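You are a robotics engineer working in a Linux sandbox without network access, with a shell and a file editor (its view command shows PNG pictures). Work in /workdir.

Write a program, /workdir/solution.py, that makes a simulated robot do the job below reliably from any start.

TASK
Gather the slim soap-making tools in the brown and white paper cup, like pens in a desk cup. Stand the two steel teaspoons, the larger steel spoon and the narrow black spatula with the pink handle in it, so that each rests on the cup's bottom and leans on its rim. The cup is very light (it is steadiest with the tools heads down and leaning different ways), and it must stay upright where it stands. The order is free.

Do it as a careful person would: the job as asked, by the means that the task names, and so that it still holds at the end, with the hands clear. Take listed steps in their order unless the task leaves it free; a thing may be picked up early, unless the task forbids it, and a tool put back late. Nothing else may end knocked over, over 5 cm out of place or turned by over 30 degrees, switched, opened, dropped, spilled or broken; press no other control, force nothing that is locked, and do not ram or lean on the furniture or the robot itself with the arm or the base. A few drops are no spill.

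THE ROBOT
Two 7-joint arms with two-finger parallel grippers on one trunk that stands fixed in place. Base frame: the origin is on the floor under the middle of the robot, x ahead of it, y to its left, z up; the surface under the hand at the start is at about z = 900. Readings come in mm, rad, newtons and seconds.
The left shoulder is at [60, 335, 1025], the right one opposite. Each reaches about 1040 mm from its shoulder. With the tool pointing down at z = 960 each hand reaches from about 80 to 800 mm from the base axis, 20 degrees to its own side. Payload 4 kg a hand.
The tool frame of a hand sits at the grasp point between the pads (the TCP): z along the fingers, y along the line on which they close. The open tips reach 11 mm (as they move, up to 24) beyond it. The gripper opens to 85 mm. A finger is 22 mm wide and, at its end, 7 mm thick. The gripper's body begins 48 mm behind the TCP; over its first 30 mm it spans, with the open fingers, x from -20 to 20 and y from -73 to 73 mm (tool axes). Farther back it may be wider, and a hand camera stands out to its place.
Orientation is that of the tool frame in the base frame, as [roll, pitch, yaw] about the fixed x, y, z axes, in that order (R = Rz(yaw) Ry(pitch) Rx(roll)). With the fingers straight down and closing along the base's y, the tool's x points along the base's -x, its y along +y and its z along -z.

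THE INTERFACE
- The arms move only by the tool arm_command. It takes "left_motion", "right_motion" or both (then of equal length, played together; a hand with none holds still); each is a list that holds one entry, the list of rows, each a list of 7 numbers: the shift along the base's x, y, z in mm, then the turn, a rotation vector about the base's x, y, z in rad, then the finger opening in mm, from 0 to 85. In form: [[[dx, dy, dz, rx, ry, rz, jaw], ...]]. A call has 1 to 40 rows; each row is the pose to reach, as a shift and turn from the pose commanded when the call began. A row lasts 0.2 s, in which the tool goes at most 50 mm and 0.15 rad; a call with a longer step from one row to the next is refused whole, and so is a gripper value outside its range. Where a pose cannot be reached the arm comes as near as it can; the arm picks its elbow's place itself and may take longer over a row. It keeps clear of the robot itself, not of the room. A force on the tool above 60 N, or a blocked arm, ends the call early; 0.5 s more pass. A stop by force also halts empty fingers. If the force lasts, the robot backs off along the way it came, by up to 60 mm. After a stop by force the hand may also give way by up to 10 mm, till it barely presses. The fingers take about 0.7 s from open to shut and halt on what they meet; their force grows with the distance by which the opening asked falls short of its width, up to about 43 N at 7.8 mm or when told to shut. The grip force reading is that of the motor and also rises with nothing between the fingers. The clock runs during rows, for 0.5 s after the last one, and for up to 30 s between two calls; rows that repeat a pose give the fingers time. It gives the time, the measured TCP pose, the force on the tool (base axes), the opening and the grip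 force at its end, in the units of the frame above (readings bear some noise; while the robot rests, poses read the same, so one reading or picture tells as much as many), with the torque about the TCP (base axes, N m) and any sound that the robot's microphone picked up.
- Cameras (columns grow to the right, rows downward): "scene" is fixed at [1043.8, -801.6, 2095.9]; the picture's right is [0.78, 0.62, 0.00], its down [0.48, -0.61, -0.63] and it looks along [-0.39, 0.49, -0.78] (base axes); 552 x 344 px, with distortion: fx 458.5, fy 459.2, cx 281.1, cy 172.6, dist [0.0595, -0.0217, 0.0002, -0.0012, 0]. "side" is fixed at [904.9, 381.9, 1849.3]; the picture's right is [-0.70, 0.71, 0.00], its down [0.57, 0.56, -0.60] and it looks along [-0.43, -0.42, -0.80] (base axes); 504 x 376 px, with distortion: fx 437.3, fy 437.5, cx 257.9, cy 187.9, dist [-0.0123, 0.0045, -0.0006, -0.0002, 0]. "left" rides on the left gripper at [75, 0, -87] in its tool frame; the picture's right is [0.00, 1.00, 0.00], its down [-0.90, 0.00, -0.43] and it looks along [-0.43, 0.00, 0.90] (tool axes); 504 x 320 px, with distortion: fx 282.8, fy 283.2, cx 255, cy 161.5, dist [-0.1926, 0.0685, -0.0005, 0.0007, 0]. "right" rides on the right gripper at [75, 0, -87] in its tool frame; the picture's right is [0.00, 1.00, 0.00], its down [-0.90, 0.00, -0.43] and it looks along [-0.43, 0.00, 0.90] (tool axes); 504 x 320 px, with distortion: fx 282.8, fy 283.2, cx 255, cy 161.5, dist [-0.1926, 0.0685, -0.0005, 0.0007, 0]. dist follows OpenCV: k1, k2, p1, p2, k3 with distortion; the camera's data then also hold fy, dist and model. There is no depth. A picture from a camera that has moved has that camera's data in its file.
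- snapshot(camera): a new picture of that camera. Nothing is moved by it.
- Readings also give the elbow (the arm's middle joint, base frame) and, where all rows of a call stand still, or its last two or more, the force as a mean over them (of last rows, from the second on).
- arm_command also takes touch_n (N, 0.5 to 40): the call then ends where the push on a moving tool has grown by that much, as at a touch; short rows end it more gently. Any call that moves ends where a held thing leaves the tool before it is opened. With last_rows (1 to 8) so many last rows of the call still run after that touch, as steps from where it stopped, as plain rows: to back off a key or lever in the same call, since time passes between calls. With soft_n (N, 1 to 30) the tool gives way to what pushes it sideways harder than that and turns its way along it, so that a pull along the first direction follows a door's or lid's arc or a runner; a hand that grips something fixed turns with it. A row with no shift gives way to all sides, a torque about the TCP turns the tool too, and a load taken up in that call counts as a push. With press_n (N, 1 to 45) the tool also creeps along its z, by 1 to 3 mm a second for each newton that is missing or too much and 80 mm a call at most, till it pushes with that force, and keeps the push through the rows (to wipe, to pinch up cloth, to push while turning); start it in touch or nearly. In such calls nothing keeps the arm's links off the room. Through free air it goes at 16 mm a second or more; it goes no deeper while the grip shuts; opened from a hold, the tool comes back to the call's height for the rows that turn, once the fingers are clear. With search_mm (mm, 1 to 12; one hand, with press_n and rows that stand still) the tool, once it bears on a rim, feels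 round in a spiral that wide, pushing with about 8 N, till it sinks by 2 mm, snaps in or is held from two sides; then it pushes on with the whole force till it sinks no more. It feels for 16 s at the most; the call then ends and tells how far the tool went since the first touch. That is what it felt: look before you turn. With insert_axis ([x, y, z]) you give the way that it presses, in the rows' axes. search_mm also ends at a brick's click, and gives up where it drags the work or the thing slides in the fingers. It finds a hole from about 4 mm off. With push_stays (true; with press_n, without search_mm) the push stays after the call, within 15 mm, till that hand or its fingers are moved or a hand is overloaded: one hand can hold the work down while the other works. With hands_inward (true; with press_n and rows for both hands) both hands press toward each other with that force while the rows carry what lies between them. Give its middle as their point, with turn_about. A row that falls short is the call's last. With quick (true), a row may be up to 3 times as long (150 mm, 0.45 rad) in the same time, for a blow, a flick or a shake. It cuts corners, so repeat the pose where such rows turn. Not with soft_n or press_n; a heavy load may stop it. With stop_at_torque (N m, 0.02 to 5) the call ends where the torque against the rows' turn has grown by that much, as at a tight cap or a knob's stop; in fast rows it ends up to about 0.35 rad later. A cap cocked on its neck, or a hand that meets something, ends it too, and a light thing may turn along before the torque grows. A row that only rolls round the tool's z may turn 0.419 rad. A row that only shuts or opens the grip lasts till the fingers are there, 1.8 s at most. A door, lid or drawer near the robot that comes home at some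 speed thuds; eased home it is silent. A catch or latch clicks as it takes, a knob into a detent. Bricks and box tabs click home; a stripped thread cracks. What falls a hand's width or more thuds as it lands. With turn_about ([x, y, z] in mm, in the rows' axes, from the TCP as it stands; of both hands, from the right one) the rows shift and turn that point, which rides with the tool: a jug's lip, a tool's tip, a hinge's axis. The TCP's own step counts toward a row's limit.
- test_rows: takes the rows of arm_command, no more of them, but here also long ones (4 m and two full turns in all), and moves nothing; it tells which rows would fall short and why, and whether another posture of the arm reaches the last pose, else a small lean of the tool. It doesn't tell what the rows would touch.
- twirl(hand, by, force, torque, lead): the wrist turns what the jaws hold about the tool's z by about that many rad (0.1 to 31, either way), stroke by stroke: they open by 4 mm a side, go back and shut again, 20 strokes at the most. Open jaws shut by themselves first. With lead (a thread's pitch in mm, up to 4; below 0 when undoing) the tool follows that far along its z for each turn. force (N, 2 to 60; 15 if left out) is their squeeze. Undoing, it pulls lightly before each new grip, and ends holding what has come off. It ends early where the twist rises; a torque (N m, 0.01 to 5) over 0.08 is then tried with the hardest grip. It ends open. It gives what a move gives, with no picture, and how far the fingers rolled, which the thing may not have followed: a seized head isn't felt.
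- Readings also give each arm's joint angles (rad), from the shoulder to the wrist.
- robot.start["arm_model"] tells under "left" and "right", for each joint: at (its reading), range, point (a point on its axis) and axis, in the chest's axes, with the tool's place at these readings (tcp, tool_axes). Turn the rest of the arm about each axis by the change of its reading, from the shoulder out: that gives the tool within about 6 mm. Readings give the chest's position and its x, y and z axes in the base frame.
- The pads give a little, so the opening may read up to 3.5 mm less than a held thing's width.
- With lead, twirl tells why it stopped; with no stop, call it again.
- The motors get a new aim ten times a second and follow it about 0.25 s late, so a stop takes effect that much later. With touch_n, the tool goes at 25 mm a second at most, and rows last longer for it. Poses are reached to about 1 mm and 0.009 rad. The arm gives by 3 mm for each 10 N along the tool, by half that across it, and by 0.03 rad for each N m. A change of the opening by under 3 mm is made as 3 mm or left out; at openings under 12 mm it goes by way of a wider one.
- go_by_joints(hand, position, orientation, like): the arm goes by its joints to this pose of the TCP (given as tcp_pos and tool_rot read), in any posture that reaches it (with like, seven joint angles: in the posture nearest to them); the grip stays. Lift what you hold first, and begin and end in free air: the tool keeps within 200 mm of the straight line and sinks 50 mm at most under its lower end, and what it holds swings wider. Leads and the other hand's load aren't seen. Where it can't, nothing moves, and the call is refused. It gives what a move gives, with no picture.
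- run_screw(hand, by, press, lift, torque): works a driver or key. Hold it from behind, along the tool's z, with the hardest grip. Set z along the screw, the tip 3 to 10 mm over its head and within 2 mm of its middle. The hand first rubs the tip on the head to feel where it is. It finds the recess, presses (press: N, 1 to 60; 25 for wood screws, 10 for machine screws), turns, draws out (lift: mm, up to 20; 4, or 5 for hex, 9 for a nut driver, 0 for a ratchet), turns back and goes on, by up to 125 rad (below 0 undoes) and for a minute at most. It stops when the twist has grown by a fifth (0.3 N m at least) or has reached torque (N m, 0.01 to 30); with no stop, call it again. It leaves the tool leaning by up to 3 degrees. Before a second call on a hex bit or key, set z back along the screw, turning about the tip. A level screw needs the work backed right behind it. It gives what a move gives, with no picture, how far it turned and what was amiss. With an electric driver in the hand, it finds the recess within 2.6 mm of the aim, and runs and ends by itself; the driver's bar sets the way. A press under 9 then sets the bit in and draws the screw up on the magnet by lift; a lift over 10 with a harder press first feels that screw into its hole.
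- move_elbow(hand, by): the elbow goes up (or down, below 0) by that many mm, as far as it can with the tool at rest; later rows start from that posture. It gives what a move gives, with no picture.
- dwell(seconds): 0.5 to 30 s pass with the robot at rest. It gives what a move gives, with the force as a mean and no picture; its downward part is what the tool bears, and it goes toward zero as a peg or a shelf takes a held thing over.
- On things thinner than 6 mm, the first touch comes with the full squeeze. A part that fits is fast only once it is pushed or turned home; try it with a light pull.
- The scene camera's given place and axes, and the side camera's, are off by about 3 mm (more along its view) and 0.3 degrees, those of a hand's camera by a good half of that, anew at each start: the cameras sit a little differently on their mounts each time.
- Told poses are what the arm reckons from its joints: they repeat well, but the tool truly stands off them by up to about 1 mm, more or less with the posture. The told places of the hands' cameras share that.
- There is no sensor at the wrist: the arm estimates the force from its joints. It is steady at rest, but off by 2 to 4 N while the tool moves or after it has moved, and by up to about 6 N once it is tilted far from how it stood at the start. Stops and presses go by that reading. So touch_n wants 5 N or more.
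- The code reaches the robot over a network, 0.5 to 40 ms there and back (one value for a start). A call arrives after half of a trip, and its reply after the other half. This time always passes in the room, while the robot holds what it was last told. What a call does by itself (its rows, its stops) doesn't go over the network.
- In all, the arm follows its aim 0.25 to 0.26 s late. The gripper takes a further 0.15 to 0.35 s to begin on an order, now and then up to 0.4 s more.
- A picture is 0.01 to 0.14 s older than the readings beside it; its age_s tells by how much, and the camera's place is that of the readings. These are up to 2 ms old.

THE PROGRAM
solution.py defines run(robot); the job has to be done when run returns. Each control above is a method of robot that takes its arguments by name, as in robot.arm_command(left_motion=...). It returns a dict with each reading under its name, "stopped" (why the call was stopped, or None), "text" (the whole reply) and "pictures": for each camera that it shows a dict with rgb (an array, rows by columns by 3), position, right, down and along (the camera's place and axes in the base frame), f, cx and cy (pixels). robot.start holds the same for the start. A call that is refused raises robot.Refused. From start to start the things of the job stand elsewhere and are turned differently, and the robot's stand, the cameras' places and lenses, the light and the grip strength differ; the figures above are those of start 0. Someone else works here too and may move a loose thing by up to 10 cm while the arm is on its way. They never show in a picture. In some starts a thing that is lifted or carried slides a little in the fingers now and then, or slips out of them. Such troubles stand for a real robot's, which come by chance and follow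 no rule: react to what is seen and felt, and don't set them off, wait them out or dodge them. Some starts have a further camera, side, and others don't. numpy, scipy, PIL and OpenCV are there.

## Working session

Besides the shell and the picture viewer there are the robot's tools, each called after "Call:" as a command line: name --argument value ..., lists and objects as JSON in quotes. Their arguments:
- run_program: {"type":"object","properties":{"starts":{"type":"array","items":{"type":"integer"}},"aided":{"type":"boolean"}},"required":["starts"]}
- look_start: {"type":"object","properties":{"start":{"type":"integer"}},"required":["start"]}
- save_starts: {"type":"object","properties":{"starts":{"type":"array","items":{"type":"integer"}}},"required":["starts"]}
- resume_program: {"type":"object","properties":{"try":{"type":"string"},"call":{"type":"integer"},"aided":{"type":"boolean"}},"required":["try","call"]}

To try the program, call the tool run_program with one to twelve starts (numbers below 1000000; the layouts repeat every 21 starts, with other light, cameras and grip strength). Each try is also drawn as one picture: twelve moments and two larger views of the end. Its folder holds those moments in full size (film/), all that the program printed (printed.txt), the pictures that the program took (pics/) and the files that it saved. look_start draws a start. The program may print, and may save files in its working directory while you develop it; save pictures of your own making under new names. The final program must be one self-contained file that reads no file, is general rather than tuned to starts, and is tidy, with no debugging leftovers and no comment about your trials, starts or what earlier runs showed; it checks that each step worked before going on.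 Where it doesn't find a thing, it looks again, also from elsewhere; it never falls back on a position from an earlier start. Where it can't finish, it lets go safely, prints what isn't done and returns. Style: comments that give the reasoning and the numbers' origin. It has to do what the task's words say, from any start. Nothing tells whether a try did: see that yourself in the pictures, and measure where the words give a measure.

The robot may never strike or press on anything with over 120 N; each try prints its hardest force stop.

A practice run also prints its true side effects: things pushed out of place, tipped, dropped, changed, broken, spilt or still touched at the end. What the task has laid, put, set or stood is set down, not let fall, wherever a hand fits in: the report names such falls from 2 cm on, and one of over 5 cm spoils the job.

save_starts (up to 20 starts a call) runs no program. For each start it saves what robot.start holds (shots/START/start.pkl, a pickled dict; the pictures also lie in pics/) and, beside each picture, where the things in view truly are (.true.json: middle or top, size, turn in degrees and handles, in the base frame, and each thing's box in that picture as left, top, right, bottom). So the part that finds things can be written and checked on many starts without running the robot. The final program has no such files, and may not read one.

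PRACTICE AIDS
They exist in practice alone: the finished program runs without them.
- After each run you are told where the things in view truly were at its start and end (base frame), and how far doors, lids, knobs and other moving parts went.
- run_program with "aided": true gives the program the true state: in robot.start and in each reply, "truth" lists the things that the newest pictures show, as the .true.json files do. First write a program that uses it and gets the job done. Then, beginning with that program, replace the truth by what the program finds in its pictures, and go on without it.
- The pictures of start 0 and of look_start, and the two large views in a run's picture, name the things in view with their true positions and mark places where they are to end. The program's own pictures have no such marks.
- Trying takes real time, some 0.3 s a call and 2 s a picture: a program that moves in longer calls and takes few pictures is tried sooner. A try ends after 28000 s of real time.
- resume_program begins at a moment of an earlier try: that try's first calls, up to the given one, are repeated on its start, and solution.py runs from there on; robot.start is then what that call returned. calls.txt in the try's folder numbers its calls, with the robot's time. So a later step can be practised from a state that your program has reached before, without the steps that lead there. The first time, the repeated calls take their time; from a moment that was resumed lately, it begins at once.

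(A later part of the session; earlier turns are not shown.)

```bash
cd /workdir/dev; cat c_arm.py d_plan.py
```

```text
def spin(axis, angle):
    """Rotation matrices about y or z, for an array of angles in rad."""
    i, j, k = (2, 0, 1) if axis == 'y' else (0, 1, 2)
    R = np.zeros(np.shape(angle) + (3, 3))
    R[..., i, i] = R[..., j, j] = np.cos(angle)
    R[..., j, i], R[..., i, j], R[..., k, k] = np.sin(angle), -np.sin(angle), 1
    return R


def between(a, b, shares):
    """Poses on the straight way from a to b."""
    shares = np.asarray(shares, float)[:, None]
    swing = Rot.from_matrix(b[:3, :3] @ a[:3, :3].T).as_rotvec()
    return pose(a[:3, 3] + shares * (b - a)[:3, 3], Rot.from_rotvec(shares * swing).as_matrix() @ a[:3, :3])


def apart(a, b):
    """Distance (mm) and angle (rad) between two poses."""
    return np.linalg.norm((b - a)[:3, 3]), Rot.from_matrix(b[:3, :3] @ a[:3, :3].T).magnitude()


def chain(waypoints, mm, rad):
    """Poses in steps of at most so many mm and rad along the waypoints, without the first."""
    legs = []
    for a, b in zip(waypoints, waypoints[1:]):
        n = int(max(np.divide(apart(a, b), (mm, rad)))) + 1
        legs.append(between(a, b, np.arange(1, n + 1) / n))
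    return np.concatenate(legs)


def pointing(azimuth, tilt):
    """Fingers tilted from straight down toward an azimuth, with the camera on that side."""
    return turn('z', np.asarray(azimuth, float)) @ turn('y', -np.asarray(tilt, float)) @ turn('x', np.array(180.0))


class Linkage:
    """The arm as ball, hinge and ball."""

    SWIVELS = np.radians(np.arange(-60, 61, 12.0))

    def __init__(self, start, side):
        model = start['arm_model'][side]
        points = np.array(model['point'] + [model['tcp']]) @ np.array(start['chest axes']) + start['chest position']
        self.shoulder = points[1]
        limbs = np.diff(points[1::2], axis=0)
        self.upper, self.fore, self.hand = np.linalg.norm(limbs, axis=1)
        self.sense = np.ones(7)
        self.sense[::2] = np.sign((np.vstack([-UP, limbs]) * (np.array(model['axis'])[::2] @ start['chest axes'])).sum(1))
        self.low, self.high = np.array(model['range'], float).T
        self.low[3] = 0.25

    def forward(self, q):
        upper = spin('z', -q[..., 0]) @ spin('y', q[..., 1])
        fore = upper @ spin('z', q[..., 2]) @ spin('y', q[..., 3])
        R = fore @ spin('z', q[..., 4]) @ spin('y', q[..., 5]) @ spin('z', q[..., 6] + np.pi)
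        return pose(self.shoulder + self.upper * upper[..., 2] + self.fore * fore[..., 2] + self.hand * R[..., 2], R)

    def elbow(self, q):
        return self.shoulder + self.upper * (spin('z', -q[..., 0]) @ spin('y', q[..., 1]))[..., 2]

    def postures(self, T):
        """Joint angles and their strain for each elbow place and both wrist bends: [..., posture, joint]."""
        T = T[..., None, :, :]
        line = T[..., :3, 3] - self.hand * T[..., :3, 2] - self.shoulder
        span = np.linalg.norm(line, axis=-1, keepdims=True)
        line = line / span
        left = unit(np.cross(UP, line))
        out = np.cos(self.SWIVELS)[:, None] * np.cross(line, left) + np.sin(self.SWIVELS)[:, None] * left
        cos = ((self.upper ** 2 + span ** 2 - self.fore ** 2) / (2 * self.upper * span)).clip(-1, 1)
        upper, hinge = cos * line + np.sqrt(1 - cos ** 2) * out, np.cross(out, line)
        q4 = np.arccos(((span[..., 0] ** 2 - self.upper ** 2 - self.fore ** 2) / (2 * self.upper * self.fore)).clip(-1, 1))
        ahead = np.where((upper[..., :2] * line[..., :2]).sum(-1) < 0, -1, 1)
        q1, q2 = -np.arctan2(ahead * upper[..., 1], ahead * upper[..., 0]), ahead * np.arccos(upper[..., 2].clip(-1, 1))
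        R = spin('z', -q1) @ spin('y', q2)
        q3 = np.arctan2(-(hinge * R[..., 0]).sum(-1), (hinge * R[..., 1]).sum(-1))
        M = np.swapaxes(R @ spin('z', q3) @ spin('y', q4), -1, -2) @ T[..., :3, :3]
        q = np.concatenate([np.stack(np.broadcast_arrays(
            q1, q2, q3, q4, np.arctan2(s * M[..., 1, 2], s * M[..., 0, 2]), s * np.arccos(M[..., 2, 2].clip(-1, 1)),
            np.arctan2(-s * M[..., 2, 1], s * M[..., 2, 0])), -1) for s in (1, -1)], -2)
        room = np.minimum(q - self.low, self.high - q)
        elbow = np.tile(self.shoulder[2] + self.upper * upper[..., 2], 2)
        strain = ((1 - room / 0.45).clip(0) ** 2).sum(-1) * 2 + (1 - np.abs(q[..., 5]) / 0.4).clip(0) ** 2 * 2 \
            + 0.5 * np.tile(self.SWIVELS, 2) ** 2 + 0.3 * (np.abs(q[..., 4]) - 1.6).clip(0)
        return q, np.where((room.min(-1) > 0.08) & (elbow > TABLE + 270), strain, np.inf)

    def follow(self, path):
        """Like postures, for paths [..., step]: the angles at each step, and the worst strain of keeping to one posture."""
        q, strain = self.postures(path)
        jump = np.abs(np.diff(q[..., 4:], axis=-3)).max((-1, -3), initial=0)
        return q, np.where(jump < 1.2, strain.max(-2), np.inf)


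class Setback(Exception):
    """A step did not work; the job looks again and goes on."""


class Slip(Setback):
    """The held tool has left the fingers."""


class Arm:
    """One arm with its gripper and camera."""

    def __init__(self, robot, side):
        self.robot, self.side = robot, side
        self.other = None
        self.linkage = Linkage(robot.start, side)
        self.note(robot.start)
        self.mount = fit_mount(robot.start['pictures'][side], self.pose, self.opening)
        self.jaw = 85.0
        self.tool = None
        self.first_grasp = self.grasp = self.rest = None
        self.first_opening = 0.0

    def note(self, reply):
        self.pose = pose(reply[self.side + '_tcp_pos'], Rot.from_euler('xyz', reply[self.side + '_tool_rot']).as_matrix())
        self.joints = np.array(reply[self.side + '_joint angles']) * self.linkage.sense
        self.opening = reply[self.side + '_opening']

    def digest(self, reply):
        """Take in the readings of both arms and check their holds; tells why the call was stopped, if it was."""
        stopped = reply.get('stopped') or ''
        if 'left the tool' in stopped:
            reply = self.robot.dwell(seconds=1)
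        for arm in (self, self.other):
            arm.note(reply)
        for arm in (self, self.other):
            arm.check_hold()
        return stopped

    def rows(self, poses):
        swings = Rot.from_matrix(poses[:, :3, :3] @ self.pose[:3, :3].T).as_rotvec()
        rows = np.c_[poses[:, :3, 3] - self.pose[:3, 3], swings, np.full(len(poses), self.jaw)]
        return {self.side + '_motion': [rows.tolist()]}

    def reaches(self, *waypoints):
        """Whether the robot itself finds the straight ways through these poses in reach."""
        reply = self.robot.test_rows(**self.rows(chain([self.pose, *waypoints], 150, 0.5)))
        return 'fall short' not in reply['text']

    def glide(self, *waypoints, step=35, touch=False):
        """Move in straight lines, so many mm a row. With touch, a contact ends it, and True tells so."""
        poses = chain([self.pose, *waypoints], step, 0.11)
        for first in range(0, len(poses), 40):
            guard = {'touch_n': 6} if touch else {}
            stopped = self.digest(self.robot.arm_command(**self.rows(poses[first:first + 40]), **guard))
            if stopped and touch:
                return True
            if stopped:
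                raise Setback(f'the {self.side} arm was stopped: {stopped}')
        mm, rad = apart(self.pose, waypoints[-1])
        if not touch and (mm > 12 or rad > 0.06):
            raise Setback(f'the {self.side} arm fell short of a pose by {mm:.0f} mm and {rad:.2f} rad')
        return mm > 5 or rad > 0.04

    def swing(self, target, joints):
        """Move by the joints to a pose, in the posture nearest to the given one."""
        try:
            reply = self.robot.go_by_joints(hand=self.side, position=target[:3, 3].tolist(),
                                            orientation=Rot.from_matrix(target[:3, :3]).as_euler('xyz').tolist(),
                                            like=(joints * self.linkage.sense).tolist())
        except self.robot.Refused:
            return self.glide(*self.linkage.forward(np.linspace(self.joints, joints, 10)[1:-1]), target)
        stopped = self.digest(reply)
        if stopped:
            raise Setback(f'the {self.side} arm was stopped: {stopped}')

    def grip(self, jaw, rows=2):
        self.jaw = float(jaw)
        self.digest(self.robot.arm_command(**self.rows(np.array([self.pose] * rows))))

    def take(self, tool, grasp, rest):
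        """Note a hold: the hand's pose in the tool's frame, and how the tool would lie if this hand laid it down."""
        self.tool, tool.seen = tool, False
        self.first_grasp = self.grasp = grasp
        self.rest, self.first_opening = rest, self.opening

    def on_edge(self):
        """Whether the flat handle has turned on edge in the fingers."""
        return self.opening < 0.62 * self.first_opening

    def check_hold(self):
        """Empty fingers close to 0 mm. A handle that has turned on edge is still held, at 2.7 mm (spoons)."""
        tool = self.tool
        if tool and self.opening < 0.8:
            tool.spot, self.tool = np.r_[self.tool_pose()[:2, 3], 0], None
            raise Slip(f'the {tool.shape.name} slipped out of the fingers')

    def tool_pose(self):
        return self.pose @ np.linalg.inv(self.grasp)

    def view(self, *hiding):
        """A new picture, in which the fingers of this and the given arms are masked."""
        picture = self.robot.snapshot(camera=self.side)['pictures'][self.side]
        return View(picture, self.pose, self.mount, [(arm.pose, arm.opening) for arm in (self, *hiding)])

    def refit(self, view, play):
        self.grasp = fit_held(view, self.tool.shape, self.pose, self.first_grasp, play)

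    def body(self, hands):
        """Points of the hand and of what it holds, at the given poses of the hand."""
        points = hand_points(self.opening)
        if self.tool:
            points = np.vstack([points, apply(np.linalg.inv(self.grasp), self.tool.shape.outline[::4])])
        return apply(hands, points)

    def distance(self, points, hand=None):
        """The least distance of each set of points from this arm and what it holds, now or with the hand at a pose."""
        hand, g = self.pose if hand is None else hand, self.opening / 2
        rods = [((0, -g - 3, 10), (0, g + 3, 10), 16), ((0, -g - 10, -20), (0, g + 10, -20), 22), ((0, -48, -55), (0, 48, -55), 27),
                ((0, 0, -90), (0, 0, -self.linkage.hand), 48), ((82, 0, -100), (60, 0, -150), 32)]
        rods = [(*apply(hand, np.array([a, b], float)), radius) for a, b, radius in rods]
        elbow = self.linkage.elbow(self.joints)
        rods += [(rods[3][1], elbow, 52), (elbow, self.linkage.shoulder, 55)]
        if self.tool:
            rods += self.tool.shape.rods(hand @ np.linalg.inv(self.grasp))
        return np.min([rod_distance(points, *rod) for rod in rods], 0).min(-1)


class Tool:
    """One of the four tools: where it lies, or how it stands in the cup."""

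    def __init__(self, shape):
        self.shape = shape
        self.spot = None
        self.rest = shape.rests[0]
        self.seen = False
        self.lost = False
        self.stands = None

    def rods(self):
        return self.shape.rods(flat(self.spot)) if self.stands is None else self.shape.rods(self.stands)[:1]


class Scene:
    """The cup, the tools and the footprints of everything else on the table."""

    STEP = 5
    TALLEST = 180

    def __init__(self):
        self.tools = [Tool(shape) for shape in (TEASPOON, TEASPOON, SPOON, SPATULA)]
        self.cup = None
        self.grid = table_grid(self.STEP)
        self.gap = np.zeros(self.grid.shape[:2])
        self.edge = 0.0
        self.doubt = 0.0
        self.dice = np.random.default_rng(0)

    def whim(self, *shape):
        """Random costs that grow with each setback, so that a plan that failed is not simply made again."""
        return self.doubt * self.dice.random(shape)

    def lying(self):
        return [tool for tool in self.tools if tool.seen and tool.stands is None]

    def move_cup(self, place):
        for tool in self.tools:
            if tool.stands is not None:
                tool.stands = moved(tool.stands, np.r_[place - self.cup, 0])
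        self.cup = place

    def map_clutter(self, views):
        foot, layers = np.r_[self.cup, TABLE], []
        for view in views:
            beyond = view.pos + (foot + CUP_HEIGHT * UP - view.pos) / (1 - CUP_HEIGHT / (view.pos[2] - TABLE))
            layer = np.array([view.at(image, self.grid) for image in (shade(view), view.colour)])
            layers.append(np.where(rod_distance(self.grid, foot, beyond, 62) > 0, layer, np.nan))
        from_cup = np.linalg.norm(self.grid - foot, axis=-1)
        dark, coloured = np.ma.median(np.ma.masked_invalid(layers), axis=0).filled(np.nan) > 0.12
        unseen = np.isnan(layers).all((0, 1)) & (from_cup > 160)
        taken = dark | ndimage.binary_opening(coloured, np.ones((9, 9))) | unseen
        middle = np.abs(self.grid[0, :, 1]) < 350
        front = np.argmax(ndimage.minimum_filter1d(1 - taken[:, middle].mean(1), 9, origin=-4) > 0.6)
        self.edge = self.grid[front, 0, 0]
        taken[:front + 2] = False
        taken &= from_cup > 80
        for tool in self.lying():
            for rod in tool.rods():
                taken &= rod_distance(self.grid, *rod) > 16
        taken = ndimage.binary_opening(ndimage.binary_closing(taken, iterations=2), iterations=3)
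        taken = ndimage.binary_fill_holes(taken)
        self.gap = self.STEP * (ndimage.distance_transform_edt(~taken) - ndimage.distance_transform_edt(taken))

    def gap_under(self, points):
        cells = np.rint((points - self.grid[0, 0]) / self.STEP).astype(int)
        return self.gap[cells[..., 0].clip(0, self.gap.shape[0] - 1), cells[..., 1].clip(0, self.gap.shape[1] - 1)]

    def from_clutter(self, points):
        return np.maximum(self.gap_under(points), points[..., 2] - TABLE - self.TALLEST).min(-1)

    def fall_risk(self, hands, grasp):
        """For a tool that would slip here: 0 over bare table, 1 over the table's edge, other things or the cup."""
        middle = (hands @ np.linalg.inv(grasp))[..., :3, 3]
        room = [middle[..., 0] - self.edge, self.gap_under(middle) + 40, np.linalg.norm(middle[..., :2] - self.cup, axis=-1)]
        return (1 - np.min(room, 0) / 100).clip(0, 2)

    def from_things(self, points, but=None):
        room = np.full(points.shape[:-1], np.inf)
        if self.cup is not None:
            room = np.maximum(np.linalg.norm(points[..., :2] - self.cup, axis=-1) - 45, points[..., 2] - TABLE - CUP_HEIGHT)
        for tool in self.tools:
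            if tool is not but and (tool.seen or tool.stands is not None):
                for rod in tool.rods():
                    room = np.minimum(room, rod_distance(points, *rod))
        return room.min(-1)

    def clearance(self, points, but=None):
        return np.minimum(self.from_clutter(points), self.from_things(points, but))


def crowding(clearance, wanted):
    """Cost of a clearance under the wanted one: about 1 at two thirds of it, 9 at none."""
    return (3 * (1 - clearance / wanted)).clip(0) ** 2


def cheapest(arm, paths, costs):
    """Of paths [n, step] with their costs, the best one: (cost, index, joint angles at its first pose)."""
    q, strain = arm.linkage.follow(paths)
    total = strain + costs[:, None] + 0.02 * np.abs(q[:, 0] - arm.joints).sum(-1)
    i, k = np.unravel_index(total.argmin(), total.shape)
    return total[i, k], i, q[i, 0, k]


def looking(target, R, distance, aim=(0, 0)):
    """The pose, turned as R, from which the hand's camera has the target so far off, at an aim right of and under its axis."""
    return pose(target - R @ (CAMERA_PLACE + distance * unit(np.array([*aim, 1]) @ CAMERA_AXES)), R)


def table_grasp(shape, tilt, camera):
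    """The hand's pose over a lying tool, with the pads at its balance point, tilted toward its head and with the camera on that side (1)."""
    R = pointing(0, tilt) if camera > 0 else pointing(180, -tilt)
    corner = -11 * R[:, 0] * np.sign(R[2, 0])
    along = shape.balance - 11 * np.sign(tilt) * max(1 - abs(tilt) / 45, 0)
    return pose(np.array([along, 0, PAD_CLEAR]) - 24 * R[:, 2] - corner, R)


def face_grasp(shape, angle, side):
    """The hand's pose in a tool's frame, with the pads on the faces of the handle's end and the fingers at an angle to it."""
    fingers = heading(side * angle)
    return shape.hold @ pose((shape.over - 24) * fingers, np.c_[heading(side * (angle + 90)), side * UP, fingers])


def pick_paths(arm, hands, ease, pull):
    """Hover, two poses to look from, and each of the grasps; the hover is eased toward a tilt that suits the arm."""
    outward = unit((hands[:, :3, 3] - arm.linkage.shoulder) * [1, 1, 0])
    swing = np.cross(hands[:, :3, 2], unit(0.5 * outward - UP)) * ease
    hover = pose(hands[:, :3, 3] + (120 + 60 * ease) * UP - pull * outward, Rot.from_rotvec(swing).as_matrix() @ hands[:, :3, :3])
    aside = -hands[:, :3, 1] * np.sign((hands[:, :3, 1] * outward).sum(1, keepdims=True) + 1e-9)
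    return np.stack([hover, moved(hands, 65 * UP + 55 * aside), moved(hands, 45 * UP), hands], 1)


def pick_crowding(scene, tool, paths, grasp):
    hands = np.concatenate([paths, (paths[:, :1] + paths[:, 2:3]) / 2], 1)
    points = apply(hands, hand_points(PICK_JAW))
    load = apply(hands[:, [0, 4]] @ np.linalg.inv(grasp), tool.shape.outline[::6])
    return crowding(scene.from_clutter(points).min(1), 45) + 2 * crowding(scene.from_things(points, tool).min(1), 25) \
        + 0.5 * crowding(scene.clearance(load, tool).min(1), 20) + scene.fall_risk(paths[:, 0], grasp)


def plan_pick(scene, arm, tool, grasp, spot):
    """The best way down to a grasp of the tool at a spot: (cost, path, joint angles at the hover)."""
    kinds = [(ease, pull) for ease in (0, 0.4, 0.8) for pull in (0, 70, -70)]
    paths = np.concatenate([pick_paths(arm, flat([spot]) @ grasp, *kind) for kind in kinds])
    costs = pick_crowding(scene, tool, paths, grasp) + [0.3 * ease + abs(pull) / 300 for ease, pull in kinds] + scene.whim(len(kinds))
    cost, i, q = cheapest(arm, paths, costs)
    return cost, paths[i], q


def best_pick(scene, arm, tool):
    """The arm's best way to take a lying tool: (cost, grasp)."""
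    options = []
    for camera in (1, -1):
        for tilt in camera * np.array([-12, 1, 15, 30, 42, 54]):
            grasp = table_grasp(tool.shape, tilt, camera)
            options.append((plan_pick(scene, arm, tool, grasp, tool.spot)[0] + abs(tilt) / 40 + 0.2 * (camera > 0), grasp))
    return min(options, key=lambda option: option[0])


def frame(a, b):
    a = unit(a)
    b = unit(b - a * (a @ b))
    return np.c_[a, b, np.cross(a, b)]


class Slot:
    """A tool's place in the cup: where its tip stands, and the azimuths to which it leans and to which its back faces."""

    def __init__(self, shape, foot, lean, back, gap):
        self.shape, self.foot, self.lean, self.back, self.gap = shape, np.array([*foot, 0.0]), lean, back, gap

    def turned(self, by, mirror):
        foot = turn('z', np.array(by)) @ (self.foot * [1, mirror, 0])
        return Slot(self.shape, foot[:2], by + mirror * self.lean, by + mirror * self.back, self.gap)

    def placed(self, cup, R, lift):
        tip = self.shape.across(np.array([self.shape.tip]), 0)[0]
        lowest = ((self.shape.outline - tip) @ R.T)[:, 2].min()
        return pose(np.r_[cup, TABLE + CUP_FLOOR + lift - lowest] + self.foot - R @ tip, R)

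    def leaning(self, cup, gap=0.0, lift=0.0):
        """The tool with its tip so far over the floor and its handle so far from the rim."""
        shape, twist = self.shape, np.radians(self.lean - self.back)
        rise = heading(self.lean) * (41.5 - gap - abs(np.sin(twist)) * shape.half[2]) + (111 - CUP_FLOOR) * UP - self.foot
        tip, touch = shape.across(np.array([shape.tip, shape.tip - np.linalg.norm(rise)]), 0)
        touch[2] -= 2 * np.cos(twist)
        return self.placed(cup, frame(rise, heading(self.back)) @ frame(touch - tip, -UP).T, lift)

    def way_in(self, cup):
        """The tool's poses on the way in: it hangs upright beside the cup, over it and at the floor, and then it leans."""
        bottom = self.placed(cup, frame(-UP, heading(self.back)) @ frame(np.eye(3)[0], -UP).T, 2.0)
        along = heading(self.back + 90)
        beside = -110 * along * np.sign(along[0])
        return np.array([moved(bottom, 150 * UP + beside), moved(bottom, 130 * UP), bottom, self.leaning(cup, self.gap, 2.0)])


LAYOUT = [[Slot(TEASPOON, (8.7, -13.8), -50, -46, 9)],
          [Slot(TEASPOON, (-6.3, -7.5), -92, -84, 9)],
          [Slot(SPOON, (0, 9), 73, 82, 4)],
          [Slot(SPATULA, (7, 1.5), 168, 84, 4), Slot(SPATULA, (-8.5, 1.9), -8, 84, 4)]]


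def plan_entries(scene, arm, slots, grasps):
    """For each grasp, the best way into one of the slots: (cost, slot, joint angles beside the cup)."""
    ways, points, plans = np.array([slot.way_in(scene.cup) for slot in slots]), hand_points(15), []
    for grasp in grasps:
        body = apply(ways @ grasp, points)
        costs = crowding(scene.from_clutter(body).min(1), 40) + crowding(body[..., 2].min((1, 2)) - TABLE, 50) \
            + crowding(scene.from_things(body[:, :, points[:, 2] < -30]).min(1), 25)
        cost, i, q = cheapest(arm, ways @ grasp, costs + scene.whim(len(slots)))
        plans.append((cost, slots[i], q))
    return plans


def plan_holds(scene, arm, slots):
    """(cost, grasp) of the holds with which the arm can stand a tool in one of the slots, the best first."""
    kinds = [(angle, side) for angle in (45, 55, 65, 75, 85) for side in (1, -1)]
    grasps = [face_grasp(slots[0].shape, *kind) for kind in kinds]
    costs = [plan[0] + abs(angle - 55) / 60 for plan, (angle, _) in zip(plan_entries(scene, arm, slots, grasps), kinds)]
    return [(costs[i], grasps[i]) for i in np.argsort(costs) if np.isfinite(costs[i])]


def hold_cost(scene, arm, slots):
    """The best hold's cost. A tool's top faces the hand that gives it, so a slot that has it face the other way costs more."""
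    facing = np.sign(heading(slots[0].back)[1]) == np.sign(arm.linkage.shoulder[1])
    return min([cost for cost, _ in plan_holds(scene, arm, slots)], default=np.inf) + 0.6 * (not facing)


def plan_layout(scene, arms):
    """The slots turned and mirrored so that the arms reach them best."""
    picks = {(tool, arm): min(best_pick(scene, arm, tool)[0], REGRASP_COST) for tool in scene.lying() for arm in arms}

    def cost(layout):
        total = 0
        for slots in layout:
            holds = {arm: min(hold_cost(scene, arm.other, slots), 100) for arm in arms}
            total += min(holds[arm] + np.mean([picks.get((tool, arm), 0) for tool in scene.tools if tool.shape is slots[0].shape])
                         for arm in arms)
        return total

    return min(([[slot.turned(by, mirror) for slot in slots] for slots in LAYOUT]
                for by in np.arange(-30, 31, 10.0) for mirror in (1, -1)), key=cost)


def plan_meeting(scene, giver, slots):
    """Where and how the giver's tool changes hands: (cost, tool's pose, taker's grasp, giver's and taker's joint angles)."""
    taker, tool = giver.other, giver.tool
    places = np.array([(x, y, TABLE + 100) for x in range(400, 761, 60) for y in range(-240, 241, 60)], float)
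    price = 3 * scene.fall_risk(pose(places), np.eye(4)) + crowding(scene.clearance(places[:, None], tool), 150) \
        + np.linalg.norm(places - giver.pose[:3, 3], axis=1) / 800 + np.linalg.norm(places[:, :2] - [500, 0], axis=1) / 500
    kinds = np.array([(i, rise, azimuth, pitch, roll) for i in np.argsort(price)[:5] for rise in (0, 50)
                      for azimuth in range(0, 360, 20) for pitch in (10, 30, 50, 70) for roll in (-30, 0, 30)])
    i, rise, azimuth, pitch, roll = kinds.T
    lift = rise + (tool.shape.tip * np.sin(np.radians(pitch)) - 60).clip(0)
    poses = pose(places[i] + lift[:, None] * UP, turn('z', azimuth) @ turn('y', pitch) @ turn('x', roll + 180 * (giver.rest[2, 2] < 0)))
    costs = price[i] + rise / 120 + (70 - pitch) / 120 + np.abs(roll) / 150 + scene.whim(len(poses))

    def add(arm, grasp, poses, costs):
        """The poses that suit this arm too, with their new costs and its joint angles."""
        hands = poses @ grasp
        q, strain = arm.linkage.follow(np.stack([backed(hands, 60), hands], 1))
        strain = strain + 0.05 * np.abs(q[:, 0] - arm.joints).sum(-1)
        costs = costs + strain.min(1)
        keep = np.flatnonzero(np.isfinite(costs))
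        body = apply(hands[keep], hand_points(MEET_JAW))
        costs = costs[keep] + crowding(scene.clearance(body, tool), 40) + crowding(body[..., 2].min(1) - TABLE, 40)
        return keep, costs, q[keep, 1, strain[keep].argmin(1)]

    keep, costs, giving = add(giver, giver.grasp, poses, costs)
    poses = poses[keep]
    fingers, plans = cKDTree(apply(giver.grasp, hand_points(PICK_JAW, 10))), [(np.inf,) + (None,) * 4]
    for hold, grasp in plan_holds(scene, taker, slots)[:3]:
        room = fingers.query(apply(grasp, hand_points(MEET_JAW, 10)))[0].min()
        keep, totals, taking = add(taker, grasp, poses, costs + hold + 2 * crowding(room, 22))
        wrists = [backed(poses[keep] @ g, arm.linkage.hand)[:, 1, 3] for arm, g in ((giver, giver.grasp), (taker, grasp))]
        totals += crowding((wrists[0] - wrists[1]) * np.sign(giver.linkage.shoulder[1]), 300)
        if len(keep):
            k = totals.argmin()
            plans.append((totals[k], poses[keep[k]], grasp, giving[keep[k]], taking[k]))
    return min(plans, key=lambda plan: plan[0])


def plan_watch(scene, eye, slot):
    """A pose from which the free arm sees the cup and the face of the tool over it: (cost, pose, joint angles)."""
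    arm, rim = eye.other, np.r_[scene.cup, TABLE + CUP_HEIGHT]
    kinds = np.array([(off, elevation, far, roll) for off in range(-60, 61, 15) for elevation in (30, 42, 54)
                      for far in (270, 330, 400) for roll in range(-180, 180, 30)], float)
    off, elevation, far, roll = kinds.T
    facing = slot.back + 180 * (heading(slot.back)[1] * eye.linkage.shoulder[1] > 0)
    R = pointing(facing + off, 90 - elevation + 25.5) @ Rot.from_rotvec(np.radians(roll)[:, None] * CAMERA_AXES[2]).as_matrix()
    poses = pose(rim - R @ CAMERA_PLACE - far[:, None] * (R @ unit(np.array([0, -0.08, 1]) @ CAMERA_AXES)), R)
    body = apply(poses, hand_points(85))
    sight = rim + np.linspace(0.3, 1, 8)[:, None] * (apply(poses, CAMERA_PLACE[None]) - rim)
    costs = (off / 45) ** 2 + np.abs(elevation - 42) / 30 + far / 150 + np.abs(roll) / 600 + scene.whim(len(poses))
    costs += crowding(scene.clearance(body), 50) + crowding(body[..., 2].min(1) - TABLE, 60)
    for hand in slot.way_in(scene.cup) @ arm.grasp:
        costs += crowding(arm.distance(body, hand), 70) + crowding(arm.distance(sight, hand), 35)
    cost, i, q = cheapest(eye, poses[:, None], costs)
    return cost, poses[i], q


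def plan_rest(scene, arm):
    """A free spot, in easy reach of both arms, where the arm can lay its tool down: (cost, spot)."""
    tool, grasp = arm.tool, arm.rest @ arm.grasp
    x, y, azimuth = np.meshgrid(np.arange(380, 760, 50.0), np.arange(-350, 351, 50.0), np.arange(-180, 180, 30.0))
    spots = np.c_[x.ravel(), y.ravel(), azimuth.ravel()]
    outline = apply(flat(spots), tool.shape.outline[::6])
    room = np.minimum(scene.clearance(outline, tool), outline[..., 0].min(1) - scene.edge - 25)
    spots, room = spots[room > 30], room[room > 30]
    if not len(spots):
        return np.inf, None
    paths = pick_paths(arm, flat(spots) @ grasp, 0.4, 0)
    q, strain = arm.linkage.follow(paths)
    total = (strain + 0.05 * np.abs(q[:, 0] - arm.joints).sum(-1)).min(-1) + 0.3 * crowding(room, 90) \
        + np.linalg.norm(spots[:, :2] - [500, 0], axis=1) / 200
    fit = np.isfinite(total)
    total[fit] += pick_crowding(scene, tool, paths[fit], grasp)
    return total.min(), spots[total.argmin()]


def plan_route(scene, arm, goal):
    """A clear way by the joints to a goal posture: (mm of clearance that it lacks, postures from here to there)."""
    def judge(q):
        hands = arm.linkage.forward(q)
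        points = arm.body(hands)
        wrist = backed(hands, arm.linkage.hand)[..., None, :3, 3]
        forearm = wrist + np.linspace(0, 1, 5)[:, None] * (arm.linkage.elbow(q)[..., None, :] - wrist)
        room = np.min([scene.clearance(points, arm.tool), points[..., 2].min(-1) - TABLE - 20,
                       arm.other.distance(points), arm.other.distance(forearm) - 50], 0)
        risk = scene.fall_risk(hands, arm.grasp) if arm.tool else 0 * room
        return hands[..., :3, 3], room.min(-1), risk.max(-1)

    start, shares = arm.joints, np.linspace(0, 1, 12)[:, None]
    _, end_room, end_risk = judge(np.array([start, goal]))
    middle, options = (start + goal) / 2, []
    for spread, n in ((0, 1), (0.15, 40), (0.35, 80), (0.6, 80)):
        vias = (middle + spread * scene.dice.normal(size=(n, 7))).clip(arm.linkage.low + 0.1, arm.linkage.high - 0.1)[:, None]
        places, room, risk = judge(np.concatenate([start + shares * (vias - start), vias + shares * (goal - vias)], 1))
        lack = (min(40, end_room - 3) - room).clip(0) + 50 * (places[..., 0].min(1) < 200)
        fault = lack + 10 * (risk - end_risk - 0.15).clip(0)
        cost = fault + np.linalg.norm(np.diff(places, axis=1), axis=-1).sum(1) / 500 + np.abs(vias[:, 0] - middle).sum(1) / 3
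        i = cost.argmin()
        options.append((cost[i], lack[i], [start, vias[i, 0], goal] if spread else [start, goal]))
        if fault[i] == 0:
            break
    return min(options, key=lambda option: option[0])[1:]
```

```bash
cd /workdir/dev; cat e_job.py; cat z_dev.py
```

```text
class Job:
    def __init__(self, robot):
        self.robot = robot
        self.scene = Scene()
        self.arms = [Arm(robot, side) for side in ('left', 'right')]
        self.arms[0].other, self.arms[1].other = self.arms[::-1]
        self.parked = set()

    # Getting about

    def travel(self, arm, target, joints):
        """Take the arm through free air to a pose and posture, with the other arm out of the way."""
        self.park(arm.other)
        self.route(arm, target, joints)

    def route(self, arm, target, joints):
        self.parked.discard(arm)
        lack, postures = plan_route(self.scene, arm, joints)
        if lack > 10 and arm.reaches(moved(arm.pose, 100 * UP)):
            arm.glide(moved(arm.pose, 100 * UP))
            lack, postures = plan_route(self.scene, arm, joints)
        self.debug('route', arm.side, lack, postures) if lack else None
        legs = [q for a, b in zip(postures, postures[1:]) for q in np.linspace(a, b, int(np.abs(b - a).max() / 1.8) + 2)[1:]]
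        for q in legs[:-1]:
            arm.swing(arm.linkage.forward(q), q)
        arm.swing(target, joints)

    def park(self, arm):
        if arm not in self.parked:
            side = np.sign(arm.linkage.shoulder[1])
            homes = pose([370, 470 * side, 1200], pointing(np.arange(0, 360, 30.0), 0))
            q, strain = arm.linkage.postures(homes)
            i, k = np.unravel_index((strain + 0.3 * np.abs(q - arm.joints).sum(-1)).argmin(), strain.shape)
            self.route(arm, homes[i], q[i, k])
            self.parked.add(arm)

    # Looking

    def look_down(self, place, height):
        """A view of a place on the table, as nearly from above as an arm gets there; none where it doesn't."""
        arm = self.arms[0 if place[1] > 0 else 1]
        target = np.r_[place[:2], TABLE]
        azimuth = bearing(target - arm.linkage.shoulder)
        tilts = np.arange(25, 70, 10)
        poses = np.array([looking(target, pointing(azimuth, tilt), height, (0, -0.1)) for tilt in tilts])
        tight = crowding(self.scene.clearance(arm.body(poses)), 40)
        cost, i, q = cheapest(arm, poses[:, None], np.where(tight < 3, tight + tilts / 30, np.inf))
        if not np.isfinite(cost):
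            return []
        try:
            self.travel(arm, poses[i], q)
        except Setback as why:
            print(why)
        if arm.jaw < 85:
            arm.grip(85)
        return [arm.view()]

    def fixed_views(self):
        return [View(self.robot.snapshot(camera=name)['pictures'][name])
                for name in self.robot.start['pictures'] if name not in ('left', 'right')]

    def spot_tools(self, views, least):
        """Give the tools that are missing the surest finds in these views that no other tool accounts for."""
        scene = self.scene
        for sureness, shape, spot in sorted((find for view in views for find in find_tools(view)), key=lambda find: -find[0]):
            axis = apply(flat(spot), shape.across(np.linspace(shape.end, shape.tip, 12), 0))
            taken = [np.min([rod_distance(axis, *rod) for rod in tool.rods()], 0) < 10 for tool in scene.lying()]
            reach = min(np.linalg.norm(spot[:2] - arm.linkage.shoulder[:2]) for arm in self.arms)
            missing = [tool for tool in scene.tools if tool.shape is shape and not tool.seen and tool.stands is None]
            free = scene.edge == 0 or (scene.gap_under(axis) > 0).mean() > 0.6
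            free = free and (scene.cup is None or np.linalg.norm(axis[:, :2] - scene.cup, axis=1).min() > 30)
            if missing and sureness > least and reach < 1000 and free and all(t.mean() < 0.3 for t in taken):
                missing[0].spot, missing[0].rest, missing[0].seen = spot, shape.rests[0], True
                self.debug('found', shape.name, sureness, spot)

    def survey(self):
        """Look the table over from above, for the cup, the tools and all that stands about."""
        scene, views = self.scene, []
        for shift, height, least in ((0, 430, 1.25), (60, 360, 1.15)):
            for side in (1, -1):
                for x, y in ((450, 400), (650, 420), (850, 400), (860, 130), (650, 120), (450, 130)):
                    views += self.look_down(np.array([x + shift, (y - shift) * side]), height)
            self.park(self.arms[1])
            fixed = self.fixed_views()
            sureness, place = max((find_cup(view) for view in views + fixed), key=lambda find: find[0])
            scene.cup = place if sureness > 0.4 else None
            self.spot_tools(views, least)
            if scene.cup is not None and len(scene.lying()) == 4:
                break
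        if scene.cup is None:
            raise Setback('the cup is not to be seen')
        scene.map_clutter(views + fixed)

    def search(self, tool):
        """Look for a tool that is not where it was, first round that place, then all over the table."""
        last = np.array([550, 0]) if tool.spot is None else tool.spot[:2]
        for shift, height, least in ((0, 400, 1.25), (70, 340, 1.05)):
            places = [np.array([x + shift, y + shift]) for x in (430, 630, 830) for y in (400, 130, -130, -400, -600)]
            for place in [last.clip([420, -600], [900, 550])] + sorted(places, key=lambda place: np.linalg.norm(place - last)):
                self.spot_tools(self.look_down(place, height), least)
                if tool.seen:
                    return

    def watch(self, arm, tool):
        """Update the tool's spot from close by, once two pictures in a row show it at rest."""
        before = None
        for _ in range(25):
            view = arm.view()
            spot, quality = fit_tool(view, tool.shape, tool.rest, tool.spot)
            if quality < 0.38:
                tool.seen = False
                raise Setback(f'the {tool.shape.name} is no longer where it was')
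            tool.spot = spot
            points = apply(flat([spot]) @ tool.rest, tool.shape.outline * [1, 0.6, 1])
            if before and np.nanmean(np.abs(view.at(view.bright, points) - before.at(before.bright, points))) < 0.08:
                break
            before = view
            arm.grip(arm.jaw, 1)
        return view

    def see_cup(self, view):
        """Update the cup's place from a view of its side; only an upright cup fits."""
        place, sureness = fit_cup(view, self.scene.cup)
        if sureness < 0.5:
            place, sureness = fit_cup(view, find_cup(view)[1])
        self.debug('cup', place, sureness)
        if sureness < 0.5:
            sureness, place = max((find_cup(view) for view in self.fixed_views()), key=lambda find: find[0])
            if sureness > 0.4:
                self.scene.move_cup(place)
            raise Setback('the cup does not show where it stood')
        self.scene.move_cup(place)

    # Handling

    def pick(self, arm, tool, grasp):
        """Take the tool off the table and lift it."""
        name = tool.shape.name
        _, (hover, aside, above, planned), q = plan_pick(self.scene, arm, tool, grasp, tool.spot)
        self.travel(arm, hover, q)
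        arm.jaw = PICK_JAW
        if not arm.reaches(aside, above, moved(planned, -3 * UP)):
            raise Setback(f'the {name} is out of reach that way')
        arm.glide(above)
        for _ in range(4):
            view = self.watch(arm, tool)
            mm, rad = apart(flat(tool.spot) @ grasp, planned)
            if mm > 25 or rad > 0.25:
                tool.seen = False
                raise Setback(f'the {name} has moved')
            arm.glide(aside)
            tool.rest, tool.spot = fit_rest([arm.view(), view], tool.shape, tool.spot)
            self.debug('rest', tool)
            hand = flat(tool.spot) @ grasp
            arm.glide(moved(hand, 45 * UP), moved(hand, 20 * UP), moved(hand, 6 * UP), step=14)
            self.watch(arm, tool)
            mm, rad = apart(hand, flat(tool.spot) @ grasp)
            if mm < 5.5 and rad < 0.07:
                break
            arm.glide(moved(hand, 45 * UP))
        else:
            raise Setback(f'the {name} does not keep still')
        hand = flat(tool.spot) @ grasp
        touched = arm.glide(moved(hand, 2 * UP), moved(hand, -7 * UP), step=1.2, touch=True)
        contact = arm.pose[2, 3] - hand[2, 3]
        self.debug('touch', contact, touched)
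        if not touched or contact > 2.5:
            raise Setback('the fingers did not come down on the table')
        hand = moved(hand, (contact + TOUCH_BACK) * UP)
        arm.glide(hand)
        arm.grip(0)
        if not 0.55 < arm.opening / tool.shape.width < 1.4:
            self.debug('missed', arm.opening)
            raise Setback(f'the fingers did not close on the handle of the {name}')
        arm.take(tool, np.linalg.inv(tool.rest) @ grasp, tool.rest)
        self.debug('shut', arm)
        arm.glide(moved(hand, 45 * UP), hover, step=25)

    def lay(self, arm):
        """Lay the held tool on the table where both arms reach it, and rise."""
        tool = arm.tool
        cost, spot = plan_rest(self.scene, arm)
        if not np.isfinite(cost):
            raise Setback(f'there is no room to lay the {tool.shape.name} down')
        _, (hover, _, above, hand), q = plan_pick(self.scene, arm, tool, arm.rest @ arm.grasp, spot)
        self.travel(arm, hover, q)
        hand = moved(hand, (tool.shape.half.max() if arm.on_edge() else 0) * UP)
        arm.glide(above, moved(hand, 20 * UP), step=25)
        if not arm.glide(moved(hand, 6 * UP), step=4, touch=True):
            arm.glide(moved(hand, -3 * UP), step=1.2, touch=True)
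        arm.tool, tool.spot, tool.seen = None, spot, False
        arm.glide(moved(arm.pose, 3 * UP))
        arm.grip(PICK_JAW)
        arm.glide(above, hover, step=25)
        self.debug('laid', spot)

    def hand_over(self, giver, slots):
        """Pass the tool to the other hand, which takes the end of its handle by the faces."""
        taker, tool = giver.other, giver.tool
        shape = tool.shape
        cost, meeting, grasp, giving, taking = plan_meeting(self.scene, giver, slots)
        if not np.isfinite(cost):
            raise Setback(f'the hands cannot meet with the {shape.name}')
        self.debug('meet', cost, meeting, grasp)
        self.travel(giver, meeting @ giver.grasp, giving)
        self.route(taker, backed(meeting @ grasp, 60), taking)
        if giver.on_edge():
            raise Setback(f'the {shape.name} has turned on edge in the fingers')
        self.debug('pre', giver)
        giver.refit(giver.view(taker), FIRST_PLAY)
        self.debug('held', giver)
        hand = giver.tool_pose() @ grasp
        taker.jaw = MEET_JAW
        try:
            taker.glide(backed(hand, 55), backed(hand, 40), hand, step=9)
            taker.grip(0)
            if taker.opening < 0.8:
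                raise Setback(f'the fingers missed the handle of the {shape.name}')
        except Setback:
            taker.grip(MEET_JAW)
            taker.glide(backed(taker.pose, 60), step=15)
            raise
        aslant = turn('x', -65 * np.sign(grasp[2, 1]))
        taker.take(tool, grasp, pose((shape.half.max() - 4) * UP, aslant))
        giver.tool = None
        giver.grip(PICK_JAW)
        taker.first_opening = taker.opening
        giver.glide(backed(giver.pose, 60), step=15)
        self.debug('taken', taker)
        if taker.opening > shape.thick + 2.5:
            raise Setback(f'the {shape.name} is not held by its faces')

    def stand(self, arm, slots):
        """Carry the held tool to the cup and stand it in a slot, while the other arm looks on."""
        scene, tool, eye = self.scene, arm.tool, arm.other
        for _ in range(3):
            cost, slot, q = plan_entries(scene, arm, slots, [arm.grasp])[0]
            if not np.isfinite(cost):
                raise Setback('the cup is out of reach')
            beside = slot.way_in(scene.cup)[0] @ arm.grasp
            self.travel(arm, beside, q)
            cost, look, q = plan_watch(scene, eye, slot)
            if not np.isfinite(cost):
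                raise Setback('the other arm cannot look at the cup')
            self.debug('watch_from', cost, look, slot)
            self.route(eye, look, q)
            eye.grip(85)
            before, place = eye.view(arm), scene.cup
            self.see_cup(before)
            path = slot.way_in(scene.cup) @ arm.grasp
            try:
                if np.linalg.norm(scene.cup - place) < 25 and arm.reaches(*path[1:]) and self.lower(arm, slot):
                    break
            except Slip as why:
                print(why)
                self.debug('setback', why)
                break
            self.debug('again')
            scene.doubt += 0.5
        else:
            raise Setback(f'the {tool.shape.name} does not go into the cup')
        upward = -arm.tool_pose()[:3, 0]
        arm.tool, tool.stands = None, slot.leaning(scene.cup)
        arm.grip(tool.shape.thick + 8, 3)
        arm.glide(moved(arm.pose, (tool.shape.hold[0, 3] - tool.shape.end + 28) * upward), step=8)
        arm.glide(backed(arm.pose, 70), step=25)
        after = eye.view(arm)
        self.see_cup(after)
        change = new_handle(before, after, scene.cup, tool)
        self.debug('after', change)
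        if change < 0.08:
            stands, tool.stands, tool.spot = tool.stands, None, np.r_[scene.cup, 0]
            self.search(tool)
            if tool.seen:
                raise Setback(f'the {tool.shape.name} lies beside the cup')
            tool.stands = stands

    def lower(self, arm, slot):
        """Bring the tool over the rim, lower it to the cup's floor and lean it. Where it doesn't get there, rise and tell so."""
        scene, eye = self.scene, arm.other
        arm.glide(slot.way_in(scene.cup)[1] @ arm.grasp, step=25)
        view = eye.view(arm)
        self.see_cup(view)
        self.debug('pre', arm)
        arm.refit(view, FLAT_PLAY if arm.tool.shape is SPATULA else CURVED_PLAY)
        self.debug('over', arm)
        _, over, bottom, end = slot.way_in(scene.cup) @ arm.grasp
        if not arm.glide(over, moved(bottom, 10 * UP), step=5, touch=True):
            arm.glide(bottom, step=2, touch=True)
        short = arm.pose[2, 3] - bottom[2, 3]
        self.debug('down', short, arm)
        if short > 8:
            arm.glide(over, step=15)
            return False
        arm.glide(moved(end, max(short, 0) * UP), step=5, touch=True)
        self.debug('leant', arm)
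        return True

    def advance(self, slots, dearest):
        """One step toward having a tool in a slot. A tool that only the wrong arm reaches is first laid in the middle."""
        scene = self.scene
        holds = {arm: hold_cost(scene, arm.other, slots) for arm in self.arms}
        if not np.isfinite(min(holds.values())):
            raise Setback('the cup is out of reach')
        picks = [(*best_pick(scene, arm, tool), arm, tool) for tool in scene.lying() if tool.shape is slots[0].shape for arm in self.arms]
        direct, easiest = min(picks, key=lambda pick: pick[0] + holds[pick[2]]), min(picks, key=lambda pick: pick[0])
        detour = direct[0] + holds[direct[2]] >= easiest[0] + min(holds.values()) + dearest
        cost, grasp, arm, tool = easiest if detour else direct
        self.debug('fill', tool.shape.name, cost, holds[arm], arm.side, grasp, detour)
        if not np.isfinite(cost):
            raise Setback(f'no arm reaches the {tool.shape.name}')
        self.pick(arm, tool, grasp)
        if detour:
            self.lay(arm)
        else:
            self.hand_over(arm, slots)
            self.stand(arm.other, slots)

    def recover(self):
        """After a setback: what is held is laid down, and hands that are low let go and rise."""
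        for arm in self.arms:
            if arm.tool:
                self.lay(arm)
            elif arm.pose[2, 3] < TABLE + 100:
                if arm.jaw < PICK_JAW:
                    arm.grip(PICK_JAW)
                arm.glide(moved(arm.pose, 40 * UP))
                rises = np.concatenate([pick_paths(arm, moved(arm.pose, -60 * UP)[None], ease, pull)[:, 0]
                                        for ease in (0, 0.4, 0.8) for pull in (0, 70)])
                for rise in rises[np.argsort(crowding(self.scene.clearance(arm.body(rises)), 40), kind='stable')]:
                    if arm.reaches(rise):
                        arm.glide(rise)
                        break

    def fill(self, slots):
        """Go on until a tool stands in the slot, or can't be found, or keeps failing."""
        scene, failures, patience = self.scene, 0, REGRASP_COST
        tools = [tool for tool in scene.tools if tool.shape is slots[0].shape and tool.stands is None]
        scene.doubt = 0.0
        for _ in range(20):
            try:
                self.recover()
                for tool in scene.tools:
                    if not tool.seen and not tool.lost and tool.stands is None:
                        self.search(tool)
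                        tool.lost = not tool.seen
                if not any(tool.seen for tool in tools):
                    return
                afresh, failures = failures == 3, failures % 3
                self.advance(slots, -np.inf if afresh else patience)
                patience += REGRASP_COST
            except Slip as why:
                print(why)
                self.debug('setback', why)
            except (Setback, self.robot.Refused) as why:
                print(why)
                self.debug('setback', why)
                failures += 1
                scene.doubt += 0.2
            if any(tool.stands is not None for tool in tools):
                return

    def work(self):
        self.survey()
        self.debug('survey')
        layout = plan_layout(self.scene, self.arms)
        self.debug('layout', np.array([slots[0].back for slots in layout]))
        for slots in layout:
            self.fill(slots)

    def finish(self):
        """Hands empty and clear, and word of what is not done."""
        for _ in range(3):
            try:
                self.recover()
                for arm in self.arms:
                    self.park(arm)
                break
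            except (Setback, self.robot.Refused) as why:
                print(why)
                self.scene.doubt += 1
        if max(find_cup(view)[0] for view in self.fixed_views()) < 0.4:
            print('Not done: the cup is not seen standing upright.')
        for tool in self.scene.tools:
            if tool.stands is None:
                print(f'Not done: a {tool.shape.name} does not stand in the cup.')

    def debug(self, *a):
        pass


def run(robot):
    job = Job(robot)
    try:
        job.work()
    except (Setback, robot.Refused) as why:
        print(why)
    job.finish()


# ---- development hooks ----
import pickle, sys, time, traceback
np.set_printoptions(precision=1, suppress=True, linewidth=220)
_LOG = open('log.txt', 'w'); _SHOTS = []; _TRUTH = {}; _T = [0]; _W0 = time.time()
_NAMES = {'mica spoon': TEASPOON, 'teaspoon': TEASPOON, 'spoon': SPOON, 'silicone spatula': SPATULA}
def _log(*a): print('%6.1f' % _T[0], *[round(float(x), 2) if isinstance(x, (float, np.floating)) else x for x in a], file=_LOG, flush=True)
class _Spy:
    def __init__(s, r): s._r = r; s.start = r.start; s.Refused = r.Refused; s.st = r.start
    def __getattr__(s, n):
        f = getattr(s._r, n)
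        def g(**kw):
            try: rep = f(**kw)
            except s._r.Refused as e: _log('REFUSED', n, e); raise
            if 'time' in rep and n != 'test_rows': _T[0] = rep['time']
            if 'left_tcp_pos' in rep: s.st = rep
            for t in rep.get('truth') or []: _TRUTH[t['name']] = t
            if n == 'snapshot':
                c = kw['camera']; fr = sys._getframe(2)
                _SHOTS.append(dict(tag=fr.f_code.co_name, cam=c, t=_T[0], pic=rep['pictures'][c], truth=rep.get('truth'),
                                   st={k: v for k, v in s.st.items() if k not in ('pictures', 'text', 'truth', 'arm_model')}))
            if n == 'test_rows' and 'fall short' in rep['text']: _log('TEST', rep['text'][:300].replace('\n', ' '))
            if n != 'test_rows' and (rep.get('stopped') or 'short' in rep.get('text', '')): _log('STOP', n, (rep.get('stopped') or rep['text'][max(0, rep['text'].find('short') - 60):]).replace('\n', ' ')[:160])
            return rep
        return g
def _state(job):
    cup = _TRUTH.get('used paper cup')
    if not cup: return ''
    o = f"cup {cup['centre'][:2]} tilt {cup['tilt']}"
    for n in _NAMES:
        t = _TRUTH.get(n)
        if t and np.hypot(*np.subtract(t['centre'], cup['centre'])[:2]) < 75:
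            d = np.subtract(t['centre'], [*cup['centre'][:2], 905]); o += f" | {n[:4]} r{np.hypot(*d[:2]):.0f} az{bearing(d):.0f} z{d[2]:.0f} foot{t['foot_top_z'][0]-905:.0f} t{t['tilt']}"
    return o
def _dbg(job, tag, *a):
    a = list(a); arm = next((x for x in a if isinstance(x, Arm)), None)
    if arm:
        a = [x for x in a if x is not arm]; a += [arm.side, 'open', arm.opening]
        if tag == 'shut': arm.view()
        if tag in ('taken', 'down', 'leant'): arm.other.view()
        if tag == 'pre': job._pre = arm.grasp
        if tag != 'pre': _SHOTS[-1].update(tag=tag, holder=arm.side, grasp=arm.first_grasp, fitted=arm.grasp, shape=arm.tool.shape.name, mounts={x.side: x.mount for x in job.arms}, cup=job.scene.cup)
        if tag == 'pre': a = None
        else:
            for g in ([job._pre] if tag in ('held', 'over') else []) + [arm.grasp]:
                T = arm.pose @ np.linalg.inv(g); c = apply(T, np.array([[0, 0, {TEASPOON: 7, SPOON: 9.2, SPATULA: 4}[arm.tool.shape]]]))[0]
                ts = [_TRUTH[n] for n in _NAMES if _NAMES[n] is arm.tool.shape and n in _TRUTH]
                if ts:
                    t = min(ts, key=lambda t: np.linalg.norm(t['centre'] - c)); a += ['E', T[:3, :3].T @ (t['centre'] - c), 'tilt', t['tilt'] - np.degrees(np.arccos(T[2, 2]))]
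    if a is None: return
    if tag == 'cup' and 'used paper cup' in _TRUTH: a += ['err', a[0] - _TRUTH['used paper cup']['centre'][:2]]
    if tag in ('down', 'leant', 'after'): a += ['@', _state(job)]
    if tag == 'after': _SHOTS[-1].update(tag='after', mounts={x.side: x.mount for x in job.arms}, cup=job.scene.cup, stands=[(t.shape.name, t.stands) for t in job.scene.tools if t.stands is not None])
    if tag == 'rest':
        tool = a[0]; ts = [_TRUTH[n] for n in _NAMES if _NAMES[n] is tool.shape and n in _TRUTH]
        t = min(ts, key=lambda t: np.linalg.norm(t['centre'][:2] - tool.spot[:2])) if ts else None
        a = ['down' if tool.rest[2, 2] < 0 else 'up'] + (['true', t['tilt'], 'err', turn('z', -tool.spot[2])[:2, :2] @ (tool.spot[:2] - t['centre'][:2])] if t else [])
        _SHOTS[-1].update(tag='rest', shape=tool.shape.name, guess=tool.spot)
    if tag == 'fill': g = a[4]; a[4] = 'tilt %d cam %d' % (round(np.degrees(np.arcsin(g[0, 2]))), np.sign(g[0, 0]))
    if tag == 'meet': T, g = a[1:3]; a[1:] = [T[:3, 3].round(), 'az %d pitch %d phi %d' % (bearing(T[:3, 0]), round(np.degrees(np.arcsin(-T[2, 0]))), round(bearing(g[:3, 2])))]
    if tag == 'watch_from':
        d = apply(a[1], CAMERA_PLACE[None])[0] - np.r_[job.scene.cup, TABLE + CUP_HEIGHT]
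        a[1:] = ['off %d elev %d far %d' % (wrap(bearing(-d) - a[2].back), np.degrees(np.arcsin(unit(d)[2])), np.linalg.norm(d))]
    if tag == 'survey':
        sc = job.scene; a += ['cup', sc.cup, 'edge', sc.edge, [(t.shape.name[:3], None if t.spot is None else t.spot.round().tolist()) for t in sc.tools]]
        pickle.dump(dict(gap=sc.gap, cup=sc.cup, edge=sc.edge, spots=[t.spot for t in sc.tools]), open('scene.pkl', 'wb'))
    _log(tag, *a, '#%d' % (len(_SHOTS) - 1))
Job.debug = _dbg
_fit = fit_tool
def fit_tool(view, shape, rest, spot, spread=5.0):
    r = _fit(view, shape, rest, spot, spread)
    if sys._getframe(1).f_code.co_name == 'watch':
        ts = [np.array([*t['centre'][:2], t['yaw'] + 180 * (shape is SPATULA)]) for n, t in _TRUTH.items() if _NAMES.get(n) is shape]
        e = min((np.r_[turn('z', np.array(-t[2]))[:2, :2] @ (r[0] - t)[:2], wrap(r[0][2] - t[2])] for t in ts), key=lambda e: np.hypot(*e[:2])) if ts else None
        _SHOTS[-1].update(shape=shape.name, guess=spot); _log('  watch', r[0], 'q', r[1], 'err', e, '#%d' % (len(_SHOTS) - 1))
    return r
_run = run
def run(robot):
    spy = _Spy(robot)
    try: _run(spy)
    except Exception: _log(traceback.format_exc()); print(traceback.format_exc()[-600:])
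    finally:
        _log('END real %.0f' % (time.time() - _W0), _state(None)); pickle.dump(_SHOTS, open('shots.pkl', 'wb'))
```

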